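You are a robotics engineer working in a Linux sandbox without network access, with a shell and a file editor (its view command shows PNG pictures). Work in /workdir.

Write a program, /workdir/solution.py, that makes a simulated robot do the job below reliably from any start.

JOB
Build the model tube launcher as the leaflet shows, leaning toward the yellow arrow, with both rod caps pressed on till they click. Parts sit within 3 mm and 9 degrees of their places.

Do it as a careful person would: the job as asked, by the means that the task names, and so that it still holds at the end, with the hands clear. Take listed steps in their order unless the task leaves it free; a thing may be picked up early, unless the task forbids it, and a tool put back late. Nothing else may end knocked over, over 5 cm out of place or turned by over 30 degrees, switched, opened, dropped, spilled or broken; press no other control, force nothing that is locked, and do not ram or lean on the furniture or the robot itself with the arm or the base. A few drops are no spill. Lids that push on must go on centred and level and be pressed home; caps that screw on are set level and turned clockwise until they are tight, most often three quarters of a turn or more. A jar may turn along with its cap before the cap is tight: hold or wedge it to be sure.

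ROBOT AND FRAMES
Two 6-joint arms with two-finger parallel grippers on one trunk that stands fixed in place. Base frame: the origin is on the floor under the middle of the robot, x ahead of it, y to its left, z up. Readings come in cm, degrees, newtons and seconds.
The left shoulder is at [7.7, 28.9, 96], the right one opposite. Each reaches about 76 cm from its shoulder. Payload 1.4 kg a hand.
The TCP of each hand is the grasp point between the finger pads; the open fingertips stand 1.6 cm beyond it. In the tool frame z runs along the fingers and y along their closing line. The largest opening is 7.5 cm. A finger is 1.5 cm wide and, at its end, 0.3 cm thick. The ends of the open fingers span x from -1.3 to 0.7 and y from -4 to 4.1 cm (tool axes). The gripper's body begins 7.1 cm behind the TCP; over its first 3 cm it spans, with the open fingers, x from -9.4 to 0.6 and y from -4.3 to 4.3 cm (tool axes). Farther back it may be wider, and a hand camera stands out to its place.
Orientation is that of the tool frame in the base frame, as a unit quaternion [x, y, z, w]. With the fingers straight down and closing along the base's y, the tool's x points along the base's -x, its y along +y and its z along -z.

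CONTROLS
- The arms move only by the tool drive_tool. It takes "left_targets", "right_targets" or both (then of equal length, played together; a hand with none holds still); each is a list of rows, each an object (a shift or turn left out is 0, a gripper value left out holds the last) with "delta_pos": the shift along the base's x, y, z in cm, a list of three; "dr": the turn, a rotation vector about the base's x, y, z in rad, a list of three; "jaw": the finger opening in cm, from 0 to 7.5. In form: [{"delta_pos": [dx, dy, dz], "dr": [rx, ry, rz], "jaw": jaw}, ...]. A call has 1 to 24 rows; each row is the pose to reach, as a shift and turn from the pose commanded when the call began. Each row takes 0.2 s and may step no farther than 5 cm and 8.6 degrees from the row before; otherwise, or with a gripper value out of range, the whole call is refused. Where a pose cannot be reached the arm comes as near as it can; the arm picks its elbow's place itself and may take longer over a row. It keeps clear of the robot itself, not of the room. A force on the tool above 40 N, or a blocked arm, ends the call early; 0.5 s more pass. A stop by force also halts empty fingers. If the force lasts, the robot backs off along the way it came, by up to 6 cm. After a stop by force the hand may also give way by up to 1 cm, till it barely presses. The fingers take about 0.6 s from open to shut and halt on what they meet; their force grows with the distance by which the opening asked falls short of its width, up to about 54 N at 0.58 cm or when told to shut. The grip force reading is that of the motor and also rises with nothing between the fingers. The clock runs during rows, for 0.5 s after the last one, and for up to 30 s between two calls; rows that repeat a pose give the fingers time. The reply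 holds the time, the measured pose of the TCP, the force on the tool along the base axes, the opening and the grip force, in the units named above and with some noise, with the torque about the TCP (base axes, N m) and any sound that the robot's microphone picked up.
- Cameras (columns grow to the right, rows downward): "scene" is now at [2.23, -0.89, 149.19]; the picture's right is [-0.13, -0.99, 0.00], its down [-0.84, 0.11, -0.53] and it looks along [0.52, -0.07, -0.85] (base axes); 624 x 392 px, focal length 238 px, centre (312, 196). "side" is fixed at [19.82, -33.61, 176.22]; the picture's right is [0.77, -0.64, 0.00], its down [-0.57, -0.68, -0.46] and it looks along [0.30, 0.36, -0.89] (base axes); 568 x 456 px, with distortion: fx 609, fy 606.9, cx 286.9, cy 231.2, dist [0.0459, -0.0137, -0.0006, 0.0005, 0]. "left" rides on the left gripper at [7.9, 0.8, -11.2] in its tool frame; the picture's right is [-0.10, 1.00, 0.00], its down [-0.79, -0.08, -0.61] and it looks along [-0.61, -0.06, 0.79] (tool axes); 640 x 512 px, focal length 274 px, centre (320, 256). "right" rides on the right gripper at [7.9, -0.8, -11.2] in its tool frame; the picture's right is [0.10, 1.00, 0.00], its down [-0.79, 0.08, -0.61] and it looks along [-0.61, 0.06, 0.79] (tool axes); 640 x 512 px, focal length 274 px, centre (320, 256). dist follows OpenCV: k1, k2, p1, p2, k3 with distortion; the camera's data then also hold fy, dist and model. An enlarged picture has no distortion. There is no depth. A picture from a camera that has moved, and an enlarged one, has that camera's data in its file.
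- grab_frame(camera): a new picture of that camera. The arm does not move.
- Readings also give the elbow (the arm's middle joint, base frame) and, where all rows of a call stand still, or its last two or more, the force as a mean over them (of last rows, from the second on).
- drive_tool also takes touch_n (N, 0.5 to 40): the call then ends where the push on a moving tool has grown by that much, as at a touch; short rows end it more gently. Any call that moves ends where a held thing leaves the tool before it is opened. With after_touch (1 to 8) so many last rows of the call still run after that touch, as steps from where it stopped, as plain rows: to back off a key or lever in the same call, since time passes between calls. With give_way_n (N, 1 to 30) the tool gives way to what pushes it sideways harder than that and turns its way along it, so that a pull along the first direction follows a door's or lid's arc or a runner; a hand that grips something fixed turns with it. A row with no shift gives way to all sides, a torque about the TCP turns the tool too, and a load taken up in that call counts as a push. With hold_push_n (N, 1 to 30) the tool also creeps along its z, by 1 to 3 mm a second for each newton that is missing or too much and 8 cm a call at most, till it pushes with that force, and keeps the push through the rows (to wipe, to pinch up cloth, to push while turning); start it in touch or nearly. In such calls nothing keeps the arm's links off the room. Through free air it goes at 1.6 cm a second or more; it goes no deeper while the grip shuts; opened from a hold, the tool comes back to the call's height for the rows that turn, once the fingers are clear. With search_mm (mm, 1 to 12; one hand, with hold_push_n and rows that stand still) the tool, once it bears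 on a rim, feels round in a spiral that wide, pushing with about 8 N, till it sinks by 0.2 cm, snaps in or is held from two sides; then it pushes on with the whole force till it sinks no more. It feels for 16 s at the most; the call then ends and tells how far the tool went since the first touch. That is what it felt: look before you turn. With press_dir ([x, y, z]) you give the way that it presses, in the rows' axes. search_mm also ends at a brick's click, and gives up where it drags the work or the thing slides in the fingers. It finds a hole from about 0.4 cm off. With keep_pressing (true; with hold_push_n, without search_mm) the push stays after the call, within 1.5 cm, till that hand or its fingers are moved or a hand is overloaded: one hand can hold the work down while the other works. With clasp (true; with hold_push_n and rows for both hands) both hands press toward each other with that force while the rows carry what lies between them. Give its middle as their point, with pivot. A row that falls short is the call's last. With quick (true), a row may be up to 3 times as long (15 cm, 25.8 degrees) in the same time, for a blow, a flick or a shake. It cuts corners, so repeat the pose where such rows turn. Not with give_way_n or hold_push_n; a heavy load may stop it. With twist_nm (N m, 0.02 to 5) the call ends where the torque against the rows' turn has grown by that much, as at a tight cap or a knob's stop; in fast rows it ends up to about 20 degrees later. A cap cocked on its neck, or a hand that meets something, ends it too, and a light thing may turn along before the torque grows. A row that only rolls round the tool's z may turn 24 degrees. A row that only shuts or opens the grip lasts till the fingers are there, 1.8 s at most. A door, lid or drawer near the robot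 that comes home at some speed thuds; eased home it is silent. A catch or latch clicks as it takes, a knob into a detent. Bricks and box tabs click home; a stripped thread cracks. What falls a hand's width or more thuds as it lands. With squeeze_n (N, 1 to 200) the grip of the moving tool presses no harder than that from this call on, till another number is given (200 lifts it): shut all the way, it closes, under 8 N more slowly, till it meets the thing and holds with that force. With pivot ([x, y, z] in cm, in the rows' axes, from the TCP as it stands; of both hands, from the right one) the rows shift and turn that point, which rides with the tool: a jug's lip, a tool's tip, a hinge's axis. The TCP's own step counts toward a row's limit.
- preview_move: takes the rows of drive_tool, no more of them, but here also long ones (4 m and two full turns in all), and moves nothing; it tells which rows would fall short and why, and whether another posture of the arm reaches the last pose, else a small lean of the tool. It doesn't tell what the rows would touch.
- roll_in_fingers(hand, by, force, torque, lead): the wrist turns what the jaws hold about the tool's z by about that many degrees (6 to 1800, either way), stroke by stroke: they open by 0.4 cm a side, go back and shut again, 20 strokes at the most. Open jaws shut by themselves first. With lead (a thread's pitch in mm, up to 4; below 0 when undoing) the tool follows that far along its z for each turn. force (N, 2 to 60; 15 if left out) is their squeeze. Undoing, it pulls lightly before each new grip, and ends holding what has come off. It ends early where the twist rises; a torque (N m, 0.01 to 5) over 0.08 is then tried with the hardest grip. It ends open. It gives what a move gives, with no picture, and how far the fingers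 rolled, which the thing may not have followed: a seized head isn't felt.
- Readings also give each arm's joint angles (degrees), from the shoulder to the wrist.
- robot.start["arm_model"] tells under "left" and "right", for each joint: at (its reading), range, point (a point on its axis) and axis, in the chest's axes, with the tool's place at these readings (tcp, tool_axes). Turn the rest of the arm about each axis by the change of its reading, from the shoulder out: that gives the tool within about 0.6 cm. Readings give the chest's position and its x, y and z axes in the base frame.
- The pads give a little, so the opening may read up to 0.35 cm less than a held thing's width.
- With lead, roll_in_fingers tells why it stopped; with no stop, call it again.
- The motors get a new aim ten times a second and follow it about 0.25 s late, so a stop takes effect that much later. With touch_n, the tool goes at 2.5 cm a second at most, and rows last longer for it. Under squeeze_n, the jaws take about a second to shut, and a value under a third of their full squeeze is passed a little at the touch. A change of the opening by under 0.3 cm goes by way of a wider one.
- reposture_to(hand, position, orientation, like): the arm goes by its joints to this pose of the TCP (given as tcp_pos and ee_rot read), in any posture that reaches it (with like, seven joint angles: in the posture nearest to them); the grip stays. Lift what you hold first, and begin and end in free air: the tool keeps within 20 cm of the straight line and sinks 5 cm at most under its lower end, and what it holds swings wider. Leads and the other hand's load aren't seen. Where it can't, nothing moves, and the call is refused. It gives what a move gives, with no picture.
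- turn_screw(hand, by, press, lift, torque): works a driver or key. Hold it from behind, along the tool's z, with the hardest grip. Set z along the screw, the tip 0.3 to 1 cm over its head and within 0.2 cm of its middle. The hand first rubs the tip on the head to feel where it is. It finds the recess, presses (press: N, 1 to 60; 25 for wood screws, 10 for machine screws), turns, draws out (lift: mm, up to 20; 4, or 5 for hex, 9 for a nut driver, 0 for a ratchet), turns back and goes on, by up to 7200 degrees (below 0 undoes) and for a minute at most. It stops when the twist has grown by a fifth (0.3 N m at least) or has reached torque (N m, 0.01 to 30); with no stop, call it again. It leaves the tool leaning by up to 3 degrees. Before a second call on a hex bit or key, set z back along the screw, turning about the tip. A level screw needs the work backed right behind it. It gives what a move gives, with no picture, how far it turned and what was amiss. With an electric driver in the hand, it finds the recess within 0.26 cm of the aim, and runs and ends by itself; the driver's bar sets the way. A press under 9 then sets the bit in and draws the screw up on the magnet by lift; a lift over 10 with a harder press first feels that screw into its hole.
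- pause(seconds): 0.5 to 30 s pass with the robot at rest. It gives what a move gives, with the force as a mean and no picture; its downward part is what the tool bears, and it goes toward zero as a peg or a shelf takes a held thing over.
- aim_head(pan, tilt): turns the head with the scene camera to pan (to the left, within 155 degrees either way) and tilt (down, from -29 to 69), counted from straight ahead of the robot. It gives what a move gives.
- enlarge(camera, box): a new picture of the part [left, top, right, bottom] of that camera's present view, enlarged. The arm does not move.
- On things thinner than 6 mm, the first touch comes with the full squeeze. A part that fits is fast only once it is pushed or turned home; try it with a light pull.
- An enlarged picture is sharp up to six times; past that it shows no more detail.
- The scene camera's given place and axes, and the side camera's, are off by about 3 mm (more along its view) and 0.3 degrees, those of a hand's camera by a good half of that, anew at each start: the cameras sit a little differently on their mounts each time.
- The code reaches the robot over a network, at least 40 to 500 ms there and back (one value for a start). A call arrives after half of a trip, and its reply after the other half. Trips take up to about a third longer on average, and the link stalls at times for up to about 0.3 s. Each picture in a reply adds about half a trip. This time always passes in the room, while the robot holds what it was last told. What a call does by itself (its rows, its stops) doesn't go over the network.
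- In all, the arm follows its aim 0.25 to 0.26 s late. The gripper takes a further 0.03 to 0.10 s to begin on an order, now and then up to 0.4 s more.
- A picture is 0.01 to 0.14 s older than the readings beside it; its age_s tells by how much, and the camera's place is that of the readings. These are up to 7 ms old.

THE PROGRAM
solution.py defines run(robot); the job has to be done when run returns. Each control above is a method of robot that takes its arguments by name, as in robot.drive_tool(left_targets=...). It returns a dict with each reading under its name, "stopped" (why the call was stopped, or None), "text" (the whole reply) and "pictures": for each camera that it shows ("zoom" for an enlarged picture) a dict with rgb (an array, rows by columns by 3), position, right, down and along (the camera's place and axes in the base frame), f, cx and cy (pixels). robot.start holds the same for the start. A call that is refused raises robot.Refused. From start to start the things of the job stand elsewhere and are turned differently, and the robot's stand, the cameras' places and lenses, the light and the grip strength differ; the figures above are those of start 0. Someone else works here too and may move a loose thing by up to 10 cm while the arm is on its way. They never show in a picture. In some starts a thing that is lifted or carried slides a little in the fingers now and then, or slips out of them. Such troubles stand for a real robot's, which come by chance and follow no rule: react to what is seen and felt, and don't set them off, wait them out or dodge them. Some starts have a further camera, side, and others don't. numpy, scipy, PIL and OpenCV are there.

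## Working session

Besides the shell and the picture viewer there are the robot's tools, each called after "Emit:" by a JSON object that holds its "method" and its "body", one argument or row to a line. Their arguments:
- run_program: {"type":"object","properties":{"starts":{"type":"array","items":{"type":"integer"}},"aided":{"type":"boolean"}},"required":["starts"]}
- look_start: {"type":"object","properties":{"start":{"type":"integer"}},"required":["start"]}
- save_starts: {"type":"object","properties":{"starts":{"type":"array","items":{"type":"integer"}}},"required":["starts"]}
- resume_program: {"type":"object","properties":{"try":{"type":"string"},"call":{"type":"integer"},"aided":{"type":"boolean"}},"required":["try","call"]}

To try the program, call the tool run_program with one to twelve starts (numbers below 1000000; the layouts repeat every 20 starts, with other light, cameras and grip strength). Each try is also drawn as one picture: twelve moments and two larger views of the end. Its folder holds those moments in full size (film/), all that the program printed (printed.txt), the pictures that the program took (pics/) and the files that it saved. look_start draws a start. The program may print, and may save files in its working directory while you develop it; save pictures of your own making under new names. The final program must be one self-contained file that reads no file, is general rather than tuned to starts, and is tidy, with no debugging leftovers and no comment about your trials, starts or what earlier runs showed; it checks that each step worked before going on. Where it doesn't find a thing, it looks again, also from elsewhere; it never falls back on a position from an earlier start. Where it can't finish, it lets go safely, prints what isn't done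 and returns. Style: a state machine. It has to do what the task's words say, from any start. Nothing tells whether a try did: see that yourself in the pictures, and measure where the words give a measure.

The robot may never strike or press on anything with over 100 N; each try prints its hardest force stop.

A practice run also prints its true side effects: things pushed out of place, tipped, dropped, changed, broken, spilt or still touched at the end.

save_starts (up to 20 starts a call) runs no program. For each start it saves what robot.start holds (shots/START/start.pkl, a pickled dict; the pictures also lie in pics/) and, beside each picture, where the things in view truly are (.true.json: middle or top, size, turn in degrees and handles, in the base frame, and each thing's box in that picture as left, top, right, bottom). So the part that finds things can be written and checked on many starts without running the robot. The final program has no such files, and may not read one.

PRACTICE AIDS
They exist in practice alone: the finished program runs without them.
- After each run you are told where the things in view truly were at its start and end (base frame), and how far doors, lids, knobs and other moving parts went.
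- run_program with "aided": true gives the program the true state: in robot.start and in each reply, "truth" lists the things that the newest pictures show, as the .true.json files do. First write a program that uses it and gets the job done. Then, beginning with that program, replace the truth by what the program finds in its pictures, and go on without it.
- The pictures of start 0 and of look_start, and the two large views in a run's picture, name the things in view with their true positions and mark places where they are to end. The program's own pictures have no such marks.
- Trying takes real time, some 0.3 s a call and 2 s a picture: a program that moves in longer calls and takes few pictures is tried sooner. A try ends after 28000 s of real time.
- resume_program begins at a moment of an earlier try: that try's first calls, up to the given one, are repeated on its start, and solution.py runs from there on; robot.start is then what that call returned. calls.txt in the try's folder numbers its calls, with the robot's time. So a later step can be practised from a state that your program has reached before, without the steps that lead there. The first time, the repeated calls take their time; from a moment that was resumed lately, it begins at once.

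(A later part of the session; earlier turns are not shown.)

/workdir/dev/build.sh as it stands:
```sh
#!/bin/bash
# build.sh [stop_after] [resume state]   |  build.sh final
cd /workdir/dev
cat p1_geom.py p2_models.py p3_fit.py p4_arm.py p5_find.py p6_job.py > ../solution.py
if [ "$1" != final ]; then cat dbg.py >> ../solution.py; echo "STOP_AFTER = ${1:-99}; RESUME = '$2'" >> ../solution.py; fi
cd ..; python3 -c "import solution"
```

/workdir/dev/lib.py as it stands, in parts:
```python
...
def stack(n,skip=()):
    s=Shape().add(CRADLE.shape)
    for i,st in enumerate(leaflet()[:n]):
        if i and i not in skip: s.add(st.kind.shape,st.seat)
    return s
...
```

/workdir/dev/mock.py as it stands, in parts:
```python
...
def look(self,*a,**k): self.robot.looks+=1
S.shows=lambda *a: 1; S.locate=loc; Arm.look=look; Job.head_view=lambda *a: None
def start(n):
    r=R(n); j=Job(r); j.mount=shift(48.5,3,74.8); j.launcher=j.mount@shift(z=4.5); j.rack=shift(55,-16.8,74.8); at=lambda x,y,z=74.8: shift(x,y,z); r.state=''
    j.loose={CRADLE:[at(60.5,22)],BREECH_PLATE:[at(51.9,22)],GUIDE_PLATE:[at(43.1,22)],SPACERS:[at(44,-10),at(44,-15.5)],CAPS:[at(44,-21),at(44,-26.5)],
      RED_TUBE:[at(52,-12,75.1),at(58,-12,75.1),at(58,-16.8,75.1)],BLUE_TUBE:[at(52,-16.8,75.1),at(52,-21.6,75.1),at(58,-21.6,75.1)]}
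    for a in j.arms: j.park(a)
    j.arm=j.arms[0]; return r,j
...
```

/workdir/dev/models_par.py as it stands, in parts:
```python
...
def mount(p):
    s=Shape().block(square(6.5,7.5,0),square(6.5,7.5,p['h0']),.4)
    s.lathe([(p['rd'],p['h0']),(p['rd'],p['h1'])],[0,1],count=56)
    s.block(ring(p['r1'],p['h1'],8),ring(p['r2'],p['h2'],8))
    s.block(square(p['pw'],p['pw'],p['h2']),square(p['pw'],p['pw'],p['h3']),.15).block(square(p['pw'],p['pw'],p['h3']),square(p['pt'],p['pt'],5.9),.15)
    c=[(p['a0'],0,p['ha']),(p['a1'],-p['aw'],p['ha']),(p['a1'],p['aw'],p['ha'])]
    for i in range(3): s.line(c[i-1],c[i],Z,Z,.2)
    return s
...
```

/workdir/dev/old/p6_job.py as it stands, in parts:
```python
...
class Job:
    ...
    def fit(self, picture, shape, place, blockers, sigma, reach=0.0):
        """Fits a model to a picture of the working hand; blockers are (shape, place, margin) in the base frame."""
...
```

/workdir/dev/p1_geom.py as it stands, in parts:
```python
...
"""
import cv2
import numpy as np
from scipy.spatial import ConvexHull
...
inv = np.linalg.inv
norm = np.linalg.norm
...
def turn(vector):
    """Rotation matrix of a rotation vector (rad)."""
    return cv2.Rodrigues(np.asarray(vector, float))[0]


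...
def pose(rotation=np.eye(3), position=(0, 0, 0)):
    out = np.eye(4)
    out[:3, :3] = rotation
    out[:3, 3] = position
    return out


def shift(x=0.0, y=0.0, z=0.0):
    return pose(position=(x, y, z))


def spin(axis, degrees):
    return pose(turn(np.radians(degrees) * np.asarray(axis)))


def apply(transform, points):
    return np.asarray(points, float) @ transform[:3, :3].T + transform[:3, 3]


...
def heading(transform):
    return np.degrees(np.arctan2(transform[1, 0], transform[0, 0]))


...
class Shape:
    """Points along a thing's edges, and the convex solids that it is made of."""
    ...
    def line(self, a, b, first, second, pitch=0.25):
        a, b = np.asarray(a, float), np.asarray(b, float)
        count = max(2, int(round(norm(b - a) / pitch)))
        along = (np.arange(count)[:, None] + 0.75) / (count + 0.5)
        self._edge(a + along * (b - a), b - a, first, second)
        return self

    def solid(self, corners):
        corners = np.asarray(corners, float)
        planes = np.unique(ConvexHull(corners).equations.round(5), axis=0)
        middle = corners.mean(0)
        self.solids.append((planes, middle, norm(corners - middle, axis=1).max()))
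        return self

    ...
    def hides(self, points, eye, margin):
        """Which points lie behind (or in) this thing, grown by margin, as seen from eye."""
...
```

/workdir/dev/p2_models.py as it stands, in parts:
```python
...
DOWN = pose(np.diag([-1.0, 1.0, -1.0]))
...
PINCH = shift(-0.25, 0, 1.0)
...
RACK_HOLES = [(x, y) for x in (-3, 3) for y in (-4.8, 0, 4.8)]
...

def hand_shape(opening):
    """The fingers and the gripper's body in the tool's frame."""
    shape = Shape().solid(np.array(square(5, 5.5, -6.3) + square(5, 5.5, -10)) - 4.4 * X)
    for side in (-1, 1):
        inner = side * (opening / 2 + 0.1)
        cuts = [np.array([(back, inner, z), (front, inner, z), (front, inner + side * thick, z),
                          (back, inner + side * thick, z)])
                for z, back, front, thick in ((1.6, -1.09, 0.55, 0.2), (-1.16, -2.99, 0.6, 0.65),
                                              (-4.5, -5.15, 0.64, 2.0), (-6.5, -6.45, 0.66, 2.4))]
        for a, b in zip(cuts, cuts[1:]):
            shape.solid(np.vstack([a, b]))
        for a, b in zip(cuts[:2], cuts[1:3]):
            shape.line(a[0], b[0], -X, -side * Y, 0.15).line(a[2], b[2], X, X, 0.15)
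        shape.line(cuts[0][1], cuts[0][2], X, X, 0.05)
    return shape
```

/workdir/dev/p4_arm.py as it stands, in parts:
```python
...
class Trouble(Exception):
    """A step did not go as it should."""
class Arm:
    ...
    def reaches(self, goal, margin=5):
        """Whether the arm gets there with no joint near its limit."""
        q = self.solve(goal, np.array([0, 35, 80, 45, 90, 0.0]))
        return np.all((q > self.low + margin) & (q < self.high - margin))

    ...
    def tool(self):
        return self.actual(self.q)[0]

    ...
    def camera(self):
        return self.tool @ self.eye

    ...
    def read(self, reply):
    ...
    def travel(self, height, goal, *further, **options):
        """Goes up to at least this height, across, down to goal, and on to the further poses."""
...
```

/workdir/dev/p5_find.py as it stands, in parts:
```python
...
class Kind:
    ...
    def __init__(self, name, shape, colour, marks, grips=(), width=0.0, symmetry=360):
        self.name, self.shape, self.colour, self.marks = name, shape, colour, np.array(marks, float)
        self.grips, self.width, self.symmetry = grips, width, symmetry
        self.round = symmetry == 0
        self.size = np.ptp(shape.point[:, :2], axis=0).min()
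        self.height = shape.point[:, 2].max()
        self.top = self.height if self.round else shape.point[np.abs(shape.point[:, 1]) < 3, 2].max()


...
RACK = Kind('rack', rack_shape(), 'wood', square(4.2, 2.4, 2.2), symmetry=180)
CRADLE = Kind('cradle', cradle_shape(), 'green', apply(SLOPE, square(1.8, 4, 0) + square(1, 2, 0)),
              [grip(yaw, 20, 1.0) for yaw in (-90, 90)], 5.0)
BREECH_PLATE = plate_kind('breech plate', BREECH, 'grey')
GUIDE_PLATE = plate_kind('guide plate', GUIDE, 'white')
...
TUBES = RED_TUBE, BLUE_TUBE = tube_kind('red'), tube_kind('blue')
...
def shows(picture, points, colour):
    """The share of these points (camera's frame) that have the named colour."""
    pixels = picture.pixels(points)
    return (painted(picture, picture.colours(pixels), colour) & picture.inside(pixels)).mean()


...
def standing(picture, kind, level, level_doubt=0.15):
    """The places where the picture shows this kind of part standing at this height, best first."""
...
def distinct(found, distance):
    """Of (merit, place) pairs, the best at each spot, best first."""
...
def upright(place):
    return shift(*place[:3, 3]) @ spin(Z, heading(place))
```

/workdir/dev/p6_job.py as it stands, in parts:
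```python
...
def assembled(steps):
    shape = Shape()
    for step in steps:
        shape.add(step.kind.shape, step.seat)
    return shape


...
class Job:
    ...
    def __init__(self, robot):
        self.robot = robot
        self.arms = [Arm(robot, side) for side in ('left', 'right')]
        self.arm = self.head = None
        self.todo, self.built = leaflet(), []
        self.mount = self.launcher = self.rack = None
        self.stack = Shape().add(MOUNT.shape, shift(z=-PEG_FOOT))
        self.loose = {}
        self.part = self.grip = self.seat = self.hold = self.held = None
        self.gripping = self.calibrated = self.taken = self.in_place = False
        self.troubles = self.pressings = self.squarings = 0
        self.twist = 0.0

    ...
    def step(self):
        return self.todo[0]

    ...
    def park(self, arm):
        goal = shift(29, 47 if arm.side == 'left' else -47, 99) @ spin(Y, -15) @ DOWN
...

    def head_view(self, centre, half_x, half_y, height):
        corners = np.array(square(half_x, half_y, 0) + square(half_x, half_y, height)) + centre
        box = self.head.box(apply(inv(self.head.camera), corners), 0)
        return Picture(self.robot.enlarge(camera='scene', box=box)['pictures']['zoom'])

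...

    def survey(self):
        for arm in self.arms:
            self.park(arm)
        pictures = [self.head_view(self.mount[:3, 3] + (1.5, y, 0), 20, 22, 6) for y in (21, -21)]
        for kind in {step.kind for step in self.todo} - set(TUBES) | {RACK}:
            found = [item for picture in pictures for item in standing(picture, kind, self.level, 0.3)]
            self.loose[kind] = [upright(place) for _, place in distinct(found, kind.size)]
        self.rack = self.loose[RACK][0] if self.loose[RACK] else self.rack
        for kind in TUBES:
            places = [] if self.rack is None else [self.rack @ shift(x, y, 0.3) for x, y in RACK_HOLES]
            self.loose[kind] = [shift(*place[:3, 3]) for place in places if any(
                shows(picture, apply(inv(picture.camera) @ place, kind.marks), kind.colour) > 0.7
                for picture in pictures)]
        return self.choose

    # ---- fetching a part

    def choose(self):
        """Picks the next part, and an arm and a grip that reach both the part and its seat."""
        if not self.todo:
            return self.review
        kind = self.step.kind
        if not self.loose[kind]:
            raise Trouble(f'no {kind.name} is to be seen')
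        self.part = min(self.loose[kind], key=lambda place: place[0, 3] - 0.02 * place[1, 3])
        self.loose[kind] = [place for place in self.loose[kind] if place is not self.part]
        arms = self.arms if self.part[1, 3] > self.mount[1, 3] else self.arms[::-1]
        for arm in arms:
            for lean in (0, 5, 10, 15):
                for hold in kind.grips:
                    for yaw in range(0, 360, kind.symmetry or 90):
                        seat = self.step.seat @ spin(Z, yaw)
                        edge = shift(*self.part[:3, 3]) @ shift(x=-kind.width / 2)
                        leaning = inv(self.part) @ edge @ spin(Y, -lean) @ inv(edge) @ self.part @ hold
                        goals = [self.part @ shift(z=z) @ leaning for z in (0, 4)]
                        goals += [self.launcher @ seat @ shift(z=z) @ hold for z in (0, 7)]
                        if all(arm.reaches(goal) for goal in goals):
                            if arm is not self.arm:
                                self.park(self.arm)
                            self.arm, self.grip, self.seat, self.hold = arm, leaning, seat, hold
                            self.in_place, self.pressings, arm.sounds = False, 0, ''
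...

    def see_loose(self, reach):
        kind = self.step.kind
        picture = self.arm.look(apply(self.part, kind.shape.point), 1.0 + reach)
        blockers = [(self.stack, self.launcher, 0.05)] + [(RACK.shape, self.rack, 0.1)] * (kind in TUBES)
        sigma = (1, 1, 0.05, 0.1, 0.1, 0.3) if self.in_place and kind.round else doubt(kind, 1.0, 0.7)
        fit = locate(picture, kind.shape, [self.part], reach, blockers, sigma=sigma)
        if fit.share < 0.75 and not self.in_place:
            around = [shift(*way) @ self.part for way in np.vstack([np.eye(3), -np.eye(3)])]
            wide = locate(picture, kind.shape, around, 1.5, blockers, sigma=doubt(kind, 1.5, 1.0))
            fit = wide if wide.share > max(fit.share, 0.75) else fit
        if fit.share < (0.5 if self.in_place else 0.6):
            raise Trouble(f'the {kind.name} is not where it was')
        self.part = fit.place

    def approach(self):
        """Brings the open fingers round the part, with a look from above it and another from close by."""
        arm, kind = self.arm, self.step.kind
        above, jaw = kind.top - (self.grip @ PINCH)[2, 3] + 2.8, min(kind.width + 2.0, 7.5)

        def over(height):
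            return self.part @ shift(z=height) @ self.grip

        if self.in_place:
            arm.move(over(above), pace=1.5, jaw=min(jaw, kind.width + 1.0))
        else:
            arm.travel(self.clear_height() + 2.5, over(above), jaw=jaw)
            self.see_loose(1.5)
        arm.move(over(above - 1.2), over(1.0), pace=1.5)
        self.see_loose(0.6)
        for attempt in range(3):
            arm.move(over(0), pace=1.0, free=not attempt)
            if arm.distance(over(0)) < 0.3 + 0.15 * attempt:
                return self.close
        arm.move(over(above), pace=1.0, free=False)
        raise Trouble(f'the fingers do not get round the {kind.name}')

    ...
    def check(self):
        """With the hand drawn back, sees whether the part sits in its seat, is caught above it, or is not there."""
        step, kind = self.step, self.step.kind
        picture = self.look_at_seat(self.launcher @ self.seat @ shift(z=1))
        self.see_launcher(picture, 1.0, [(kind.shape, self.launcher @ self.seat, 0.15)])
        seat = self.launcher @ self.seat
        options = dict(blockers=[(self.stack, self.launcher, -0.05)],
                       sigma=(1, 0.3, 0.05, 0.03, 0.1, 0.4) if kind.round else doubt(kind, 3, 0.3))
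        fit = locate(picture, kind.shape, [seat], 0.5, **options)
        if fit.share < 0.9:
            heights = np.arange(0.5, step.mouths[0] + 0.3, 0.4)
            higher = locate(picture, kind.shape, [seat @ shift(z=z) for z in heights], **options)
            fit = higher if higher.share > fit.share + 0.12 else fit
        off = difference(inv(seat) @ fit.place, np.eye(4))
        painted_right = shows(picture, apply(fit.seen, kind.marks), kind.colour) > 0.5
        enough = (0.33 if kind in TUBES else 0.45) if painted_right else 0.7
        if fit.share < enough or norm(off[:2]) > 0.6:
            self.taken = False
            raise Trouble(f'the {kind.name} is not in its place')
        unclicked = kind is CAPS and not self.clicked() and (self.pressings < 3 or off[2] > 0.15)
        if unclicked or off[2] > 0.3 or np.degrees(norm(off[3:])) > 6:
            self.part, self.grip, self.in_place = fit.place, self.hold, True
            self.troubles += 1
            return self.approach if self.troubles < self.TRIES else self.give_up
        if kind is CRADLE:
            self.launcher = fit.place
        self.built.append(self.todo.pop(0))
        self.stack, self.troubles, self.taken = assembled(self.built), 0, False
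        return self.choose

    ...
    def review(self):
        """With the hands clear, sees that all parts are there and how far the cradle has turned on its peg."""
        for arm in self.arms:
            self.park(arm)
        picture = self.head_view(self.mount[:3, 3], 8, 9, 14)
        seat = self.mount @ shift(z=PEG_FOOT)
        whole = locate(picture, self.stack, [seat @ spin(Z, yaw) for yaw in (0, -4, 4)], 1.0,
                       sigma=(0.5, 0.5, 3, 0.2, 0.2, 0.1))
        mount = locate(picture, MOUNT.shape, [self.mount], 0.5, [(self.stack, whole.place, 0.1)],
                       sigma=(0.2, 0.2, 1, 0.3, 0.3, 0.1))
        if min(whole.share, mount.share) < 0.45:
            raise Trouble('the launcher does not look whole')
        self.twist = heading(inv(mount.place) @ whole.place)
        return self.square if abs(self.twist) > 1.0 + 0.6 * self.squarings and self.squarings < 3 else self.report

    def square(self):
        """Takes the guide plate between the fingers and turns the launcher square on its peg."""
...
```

```bash
cd /workdir/dev; python3 - <<'E'
def sub(f,a,b,n=1):
    s=open(f).read(); assert s.count(a)>=1,(f,a); assert n==0 or s.count(a)==n,(f,a,s.count(a)); open(f,'w').write(s.replace(a,b))
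def between(f,a,b,new):
    s=open(f).read(); i=s.index(a); j=s.index(b,i) if b else len(s); open(f,'w').write(s[:i]+new+s[j:])
between('p2_models.py','def hand_shape(',None,'''def finger_cuts(opening, side):
    """Outlines of a finger in the tool's frame, from its tip back."""
    inner = side * (opening / 2 + 0.1)
    return [np.array([(back, inner, z), (front, inner, z), (front, inner + side * thick, z),
                      (back, inner + side * thick, z)])
            for z, back, front, thick in ((1.6, -1.09, 0.55, 0.2), (-1.16, -2.99, 0.6, 0.65),
                                          (-4.5, -5.15, 0.64, 2.0), (-6.5, -6.45, 0.66, 2.4))]


def hand_shape(opening):
    """The fingers and the gripper's body in the tool's frame."""
    shape = Shape().solid(np.array(square(5, 5.5, -6.3) + square(5, 5.5, -10)) - 4.4 * X)
    for side in (-1, 1):
        cuts = finger_cuts(opening, side)
        for a, b in zip(cuts, cuts[1:]):
            shape.solid(np.vstack([a, b]))
        for a, b in zip(cuts[:2], cuts[1:3]):
            shape.line(a[0], b[0], -X, -side * Y, 0.15).line(a[2], b[2], X, X, 0.15)
        shape.line(cuts[0][1], cuts[0][2], X, X, 0.05)
    return shape


def hand_points(opening):
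    """Points on the fingers and under the gripper's body and camera, to test for room."""
    points = [[(x, y, -7.1) for x in np.linspace(-9.4, 0.6, 8) for y in np.linspace(-4.3, 4.3, 7)],
              [(x, y, -9.5) for x in (4, 6, 8, 10) for y in (-2.2, 0, 2.2)]]
    for side in (-1, 1):
        cuts = finger_cuts(opening, side)
        for a, b in zip(cuts, cuts[1:]):
            edges = np.linspace(a, b, 4)
            points.append(np.linspace(edges[:, [0, 3]], edges[:, [1, 2]], 4).reshape(-1, 3))
    return np.vstack(points)

''')
J='p6_job.py'
between(J,'    def survey(','    def see_loose(','''    def survey(self):
        """Finds the loose parts with the head's camera."""
        for arm in self.arms:
            self.park(arm)
        pictures = [self.head_view(self.mount[:3, 3] + (1.5, y, 0), 20, 22, 6) for y in (21, -21)]
        for kind in {step.kind for step in self.todo} - set(TUBES):
            self.loose[kind] = self.find(kind, pictures)
        self.rack = next(iter(self.find(RACK, pictures)), self.rack)
        for kind in TUBES:
            places = [] if self.rack is None else [self.rack @ shift(x, y, 0.3) for x, y in RACK_HOLES]
            self.loose[kind] = [shift(*place[:3, 3]) for place in places if any(
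                shows(picture, apply(inv(picture.camera) @ place, kind.marks), kind.colour) > 0.7
                for picture in pictures)]
        return self.choose

    def look_around(self):
        """Seeks a missing part from closer by, with the hands' cameras over each part of the table in turn."""
        kind = self.step.kind
        for x, y in ((-6, 0), (6, 0), (-6, 18), (6, 18), (-6, -18), (6, -18), (-16, 10), (-16, -10)):
            self.take_arm(self.arms[0 if y > 0 else 1])
            spot = self.mount[:3, 3] + (x, y, 0)
            self.arm.travel(98, shift(*spot) @ shift(-6, 0, 21) @ spin(Y, -5) @ DOWN, jaw=7.5)
            self.loose[kind] = self.find(kind, [self.arm.look(spot + square(10, 14, 0))])
            if self.loose[kind]:
                return self.choose
        raise Trouble(f'no {kind.name} is to be seen')

    def find(self, kind, pictures):
        """The places of the loose parts of this kind. What lies in line with the launcher is not taken for one."""
        back, found = inv(self.launcher), []
        for picture in pictures:
            for merit, place in standing(picture, kind, self.level, 0.3):
                if self.stack.hides(apply(back @ place, kind.marks), (back @ picture.camera)[:3, 3], 0).mean() < 0.7:
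                    found.append((merit, place))
        places = [upright(place) for _, place in distinct(found, kind.size)]
        return [place for place in places if sum(norm(place[:2, 3] - spot) < 1.5 for spot in self.mistaken) < 2]

    # ---- fetching a part

    def choose(self):
        """Picks the next part, and an arm and a grip that reach both the part and its seat."""
        if not self.todo:
            return self.review
        kind = self.step.kind
        if not self.loose[kind]:
            return self.look_around
        self.part = min(self.loose[kind], key=lambda place: place[0, 3] - 0.02 * place[1, 3])
        self.loose[kind] = [place for place in self.loose[kind] if place is not self.part]
        best = None
        for arm, grip, hold, seat in self.ways():
            goals = [self.part @ shift(z=z) @ grip for z in (0, 4)]
            goals += [self.launcher @ seat @ shift(z=z) @ hold for z in (0, 7)]
            crowding = self.crowding(goals[0], kind.jaw)
            if (not best or crowding < best[0]) and all(arm.reaches(goal) for goal in goals):
                best = crowding, arm, grip, hold, seat
                if not crowding:
                    break
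        if not best:
            raise Trouble(f'no arm reaches the {kind.name} and its place')
        _, arm, self.grip, self.hold, self.seat = best
        self.take_arm(arm)
        self.in_place, self.pressings, arm.sounds = False, 0, ''
        return self.approach

    def ways(self):
        """Arms, grips, the holds that come of them and seats, the simplest first.

        A grip that leans to the side to stay in reach tips the part level with the pads as they shut.
        """
        kind = self.step.kind
        arms = self.arms if self.part[1, 3] > self.mount[1, 3] else self.arms[::-1]
        seats = [self.step.seat @ spin(Z, yaw) for yaw in range(0, 360, kind.symmetry or 90)]
        seats.sort(key=lambda seat: abs(heading(inv(self.part) @ self.launcher @ seat)) * (not kind.round))
        holds = sorted(kind.grips, key=lambda hold: (self.part @ hold)[1, 0])
        edge = inv(self.part) @ shift(*self.part[:3, 3]) @ shift(x=-kind.width / 2)
        yaws = (0, 30, -30, 60, -60, 90, -90) if kind.round else (0,)
        for seat, arm, yaw, lean, hold in product(seats, arms, yaws, (0, 5, 10, 15), holds):
            yield arm, spin(Z, yaw) @ edge @ spin(Y, -lean) @ inv(edge) @ hold, hold, seat

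    def crowding(self, tool, opening):
        """How many points of the hand would meet other things on the way straight down to this pose."""
        things = [(kind.shape, place) for kind, places in self.loose.items() for place in places]
        things += [(self.stack, self.launcher)] + [(RACK.shape, self.rack)] * (self.rack is not None)
        points, sky = apply(tool, hand_points(opening)), tool[:3, 3] + 1000 * Z
        return sum(shape.hides(apply(inv(place), points), apply(inv(place), sky), 0.15).sum() for shape, place in things)

''')
sub(J,"    def head_view(","""    def take_arm(self, arm):
        if arm is not self.arm:
            self.park(self.arm)
        self.arm = arm

    def head_view(""")
sub(J,"        self.loose = {}\n","        self.loose, self.mistaken = {}, []\n")
sub(J,"""        if fit.share < (0.5 if self.in_place else 0.6):
""","""        if fit.share < (0.5 if self.in_place else 0.6):
            self.mistaken.append(self.part[:2, 3])
""")
sub(J,"above, jaw = kind.top - (self.grip @ PINCH)[2, 3] + 2.8, min(kind.width + 2.0, 7.5)","above = kind.top - (self.grip @ PINCH)[2, 3] + 2.8")
sub(J,"jaw=min(jaw, kind.width + 1.0))","jaw=kind.width + 1.0)")
sub(J,"over(above), jaw=jaw)","over(above), jaw=kind.jaw)")
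sub(J,"self.stack, self.troubles, self.taken = assembled(self.built), 0, False","self.stack, self.troubles, self.taken, self.mistaken = assembled(self.built), 0, False, []")
sub(J,"if min(whole.share, mount.share) < 0.45:","if min(whole.share, mount.share) < 0.35 or norm((inv(seat) @ whole.place)[:3, 3]) > 0.6:")
sub('p5_find.py',"        self.round = symmetry == 0\n","        self.round, self.jaw = symmetry == 0, min(width + 2.0, 7.5)\n")
sub('p1_geom.py','import cv2\n','from itertools import product\n\nimport cv2\n')
E
cat > t_choose.py <<'E'
from mock import *
import time
np.set_printoptions(precision=1)
for n in (0,5):
  for h in (0,180):
    r,j=start(n)
    for k in (BREECH_PLATE,GUIDE_PLATE): j.loose[k]=[j.loose[k][0]@spin(Z,h)]
    while j.todo:
        t=time.time(); j.choose(); tool=j.part@j.grip
        print(j.step.kind.name[:3],j.arm.side[0],j.part[:2,3],'z',tool[:3,2],'x%.0f'%heading(tool),'turn%.0f'%heading(inv(j.part)@j.launcher@j.seat),j.crowding(tool,j.step.kind.jaw),'%.1fs'%(time.time()-t)) if n==0 and h==0 or len(j.built) in(0,1,4) else 0
        j.built.append(j.todo.pop(0)); j.stack=assembled(j.built)
E
python3 t_choose.py
```

```text
cra l [60.5 22. ] z [ 0.2 -0.3 -0.9] x86 turn0 0 0.1s
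bre l [51.9 22. ] z [ 0.  -0.3 -1. ] x90 turn0 0 0.0s
spa r [ 44. -10.] z [ 0.4  0.  -0.9] x180 turn0 0 0.0s
spa r [ 44.  -15.5] z [ 0.4  0.  -0.9] x180 turn0 0 0.0s
gui l [43.1 22. ] z [ 0.  -0.3 -1. ] x90 turn0 0 0.0s
rod r [ 44. -21.] z [ 0.4  0.  -0.9] x180 turn0 0 0.0s
rod r [ 44.  -26.5] z [ 0.4  0.  -0.9] x180 turn0 0 0.0s
red r [ 52. -12.] z [ 0.5  0.  -0.9] x180 turn0 0 0.0s
blu r [ 52.  -16.8] z [ 0.5  0.  -0.9] x180 turn0 0 0.0s
red r [ 58. -12.] z [ 0.5  0.  -0.9] x180 turn0 0 0.0s
blu r [ 52.  -21.6] z [ 0.5  0.  -0.9] x180 turn0 0 0.0s
red r [ 58.  -16.8] z [ 0.5  0.  -0.9] x180 turn0 0 0.0s
blu r [ 58.  -21.6] z [ 0.5  0.  -0.9] x180 turn0 0 0.0s
cra l [60.5 22. ] z [ 0.2 -0.3 -0.9] x86 turn0 0 0.1s
bre l [51.9 22. ] z [-0.  -0.3 -1. ] x90 turn-0 0 0.0s
gui l [43.1 22. ] z [-0.  -0.3 -1. ] x90 turn-0 0 0.0s
cra l [60.5 22. ] z [ 0.2 -0.3 -0.9] x86 turn0 0 0.1s
bre l [51.9 22. ] z [ 0.  -0.3 -1. ] x90 turn0 0 0.0s
gui l [43.1 22. ] z [ 0.  -0.3 -1. ] x90 turn0 0 0.0s
cra l [60.5 22. ] z [ 0.2 -0.3 -0.9] x86 turn0 0 0.1s
bre l [51.9 22. ] z [-0.  -0.3 -1. ] x90 turn-0 0 0.0s
gui l [43.1 22. ] z [-0.  -0.3 -1. ] x90 turn-0 0 0.0s
```

```bash
cd /workdir/dev; ./build.sh && python3 mock.py 0 | tail -4 | cut -c1-260; cat > t_look.py <<'E'
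from mock import *
r,j=start(0); j.loose[CRADLE]=[]; j.find=lambda *a: (print(j.arm.side,j.arm.tool[:3,3],j.arm.q),[])[1]
try: j.look_around()
except Trouble as t: print(t)
E
python3 t_look.py
```

```text
guide plate left [43. 22. 75.] q [ 11.  37. 106.  34.  75. -78.] seat q [ 39.  30.  96.  25.  93. -55.] 73 40 696
rod cap right [ 44. -21.  75.] q [ 15.  30. 121.   5.  96.  13.] seat q [ 51.  46.  81.  32. 129.  39.] 90 47 850
rod cap right [ 44. -26.  75.] q [  6.  29. 123.   3.  92.   5.] seat q [ 44.  28. 109.   6. 115.  32.] 105 54 982
red tube right [ 52. -12.  75.] q [ 24.  37.  90.  25. 102.  21.] 
right [37.  3. 96.] [44. 45. 45. 83. 93. 44.]
right [48.  3. 96.] [36. 52. 35. 69. 92. 37.]
left [36. 21. 96.] [15. 15. 92. 69. 91. 15.]
left [48. 21. 96.] [11. 45. 46. 83. 91. 11.]
right [ 36. -15.  96.] [24. 20. 86. 70. 92. 24.]
right [ 48. -15.  96.] [18. 48. 41. 83. 91. 18.]
left [26. 13. 96.] [ 36.   3. 106.  67.  93.  36.]
right [26. -7. 96.] [44. 11. 96. 69. 93. 44.]
no cradle is to be seenTraceback (most recent call last):
  File "/workdir/dev/mock.py", line 45, in <module>
    st=st()
  File "/tmp/mocksol.py", line 1221, in carry
    self.observe(1.2)
    ~~~~~~~~~~~~^^^^^
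  File "/tmp/mocksol.py", line 1039, in observe
    (self.see_held_tube if self.step.kind in TUBES else self.see_held)(picture, reach)
    ~~~~~~~~~~~~~~~~~~~~~~~~~~~~~~~~~~~~~~~~~~~~~~~~~~~~~~~~~~~~~~~~~~^^^^^^^^^^^^^^^^
  File "/tmp/mocksol.py", line 1024, in see_held_tube
    slide = nose_slide(picture, inv(arm.eye) @ self.held)
  File "/tmp/mocksol.py", line 791, in nose_slide
    levels.append(norm(picture.colours(picture.pixels(apply(seen, points + slides[:, None, None] * Z))), axis=2))
                       ^^^^^^^^^^^^^^^
AttributeError: 'NoneType' object has no attribute 'colours'
```

```bash
cd /workdir/dev; sed -i 's/shift(-6, 0, 21) @ spin(Y, -5) @ DOWN/shift(-5, 0, 19) @ spin(Y, -15) @ DOWN/; s/self.arm.travel(98, shift(\*spot) @ shift(-5/self.arm.travel(self.clear_height() + 3, shift(*spot) @ shift(-5/' p6_job.py; sed -i 's/^S.shows=lambda \*a: 1;/S.nose_slide=S.tail_swing=lambda *a: 0; S.shows=lambda *a: 1;/' mock.py; ./build.sh && python3 mock.py 0 | tail -4 | cut -c1-260; python3 t_look.py
```

```text
blue tube right [ 58. -22.  75.] q [10. 43. 80. 27. 95.  9.] seat q [ 49.  24. 110.   3. 129.  34.] 193 108 1856
Done. The cradle is 0.0 degrees off the arrow.
206 112 2000 {'left': array([-37.,  -9.,  36.,  19.,  72., -83.]), 'right': array([-41., -18.,  35.,  -0.,  81., -55.])} {'left': array([ 41.,  64., 111.,  81.,  94.,  33.]), 'right': array([ 61.,  51., 123.,  77., 136.,  46.])}
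[[29.0, -47.0, 99.0], [31.9, -37.1, 98.5], [34.7, -27.7, 97.9], [36.4, -21.9, 97.6], [38.7, -14.2, 97.2], [40.5, -7.9, 96.9], [41.8, -3.5, 96.6], [42.5, -1.0, 96.5], [42.6, -0.6, 96.5], [42.6, -0.6, 94.1], [43.2, -0.7, 93.1], [44.3, -0.7, 90.6], [45.2, -0.7, 8
right [37.  3. 94.] [ 46.  40.  58.  71. 101.  45.]
right [49.  3. 94.] [37. 55. 35. 67. 99. 36.]
left [37. 21. 94.] [ 16.   9. 104.  53.  94.  16.]
left [49. 21. 94.] [12. 35. 67. 63. 93. 11.]
right [ 37. -15.  94.] [25. 13. 98. 55. 96. 25.]
right [ 49. -15.  94.] [19. 40. 59. 67. 95. 18.]
left [27. 13. 94.] [ 38.  -2. 115.  55.  99.  37.]
right [27. -7. 94.] [ 47.   7. 106.  57. 101.  46.]
no cradle is to be seen
```

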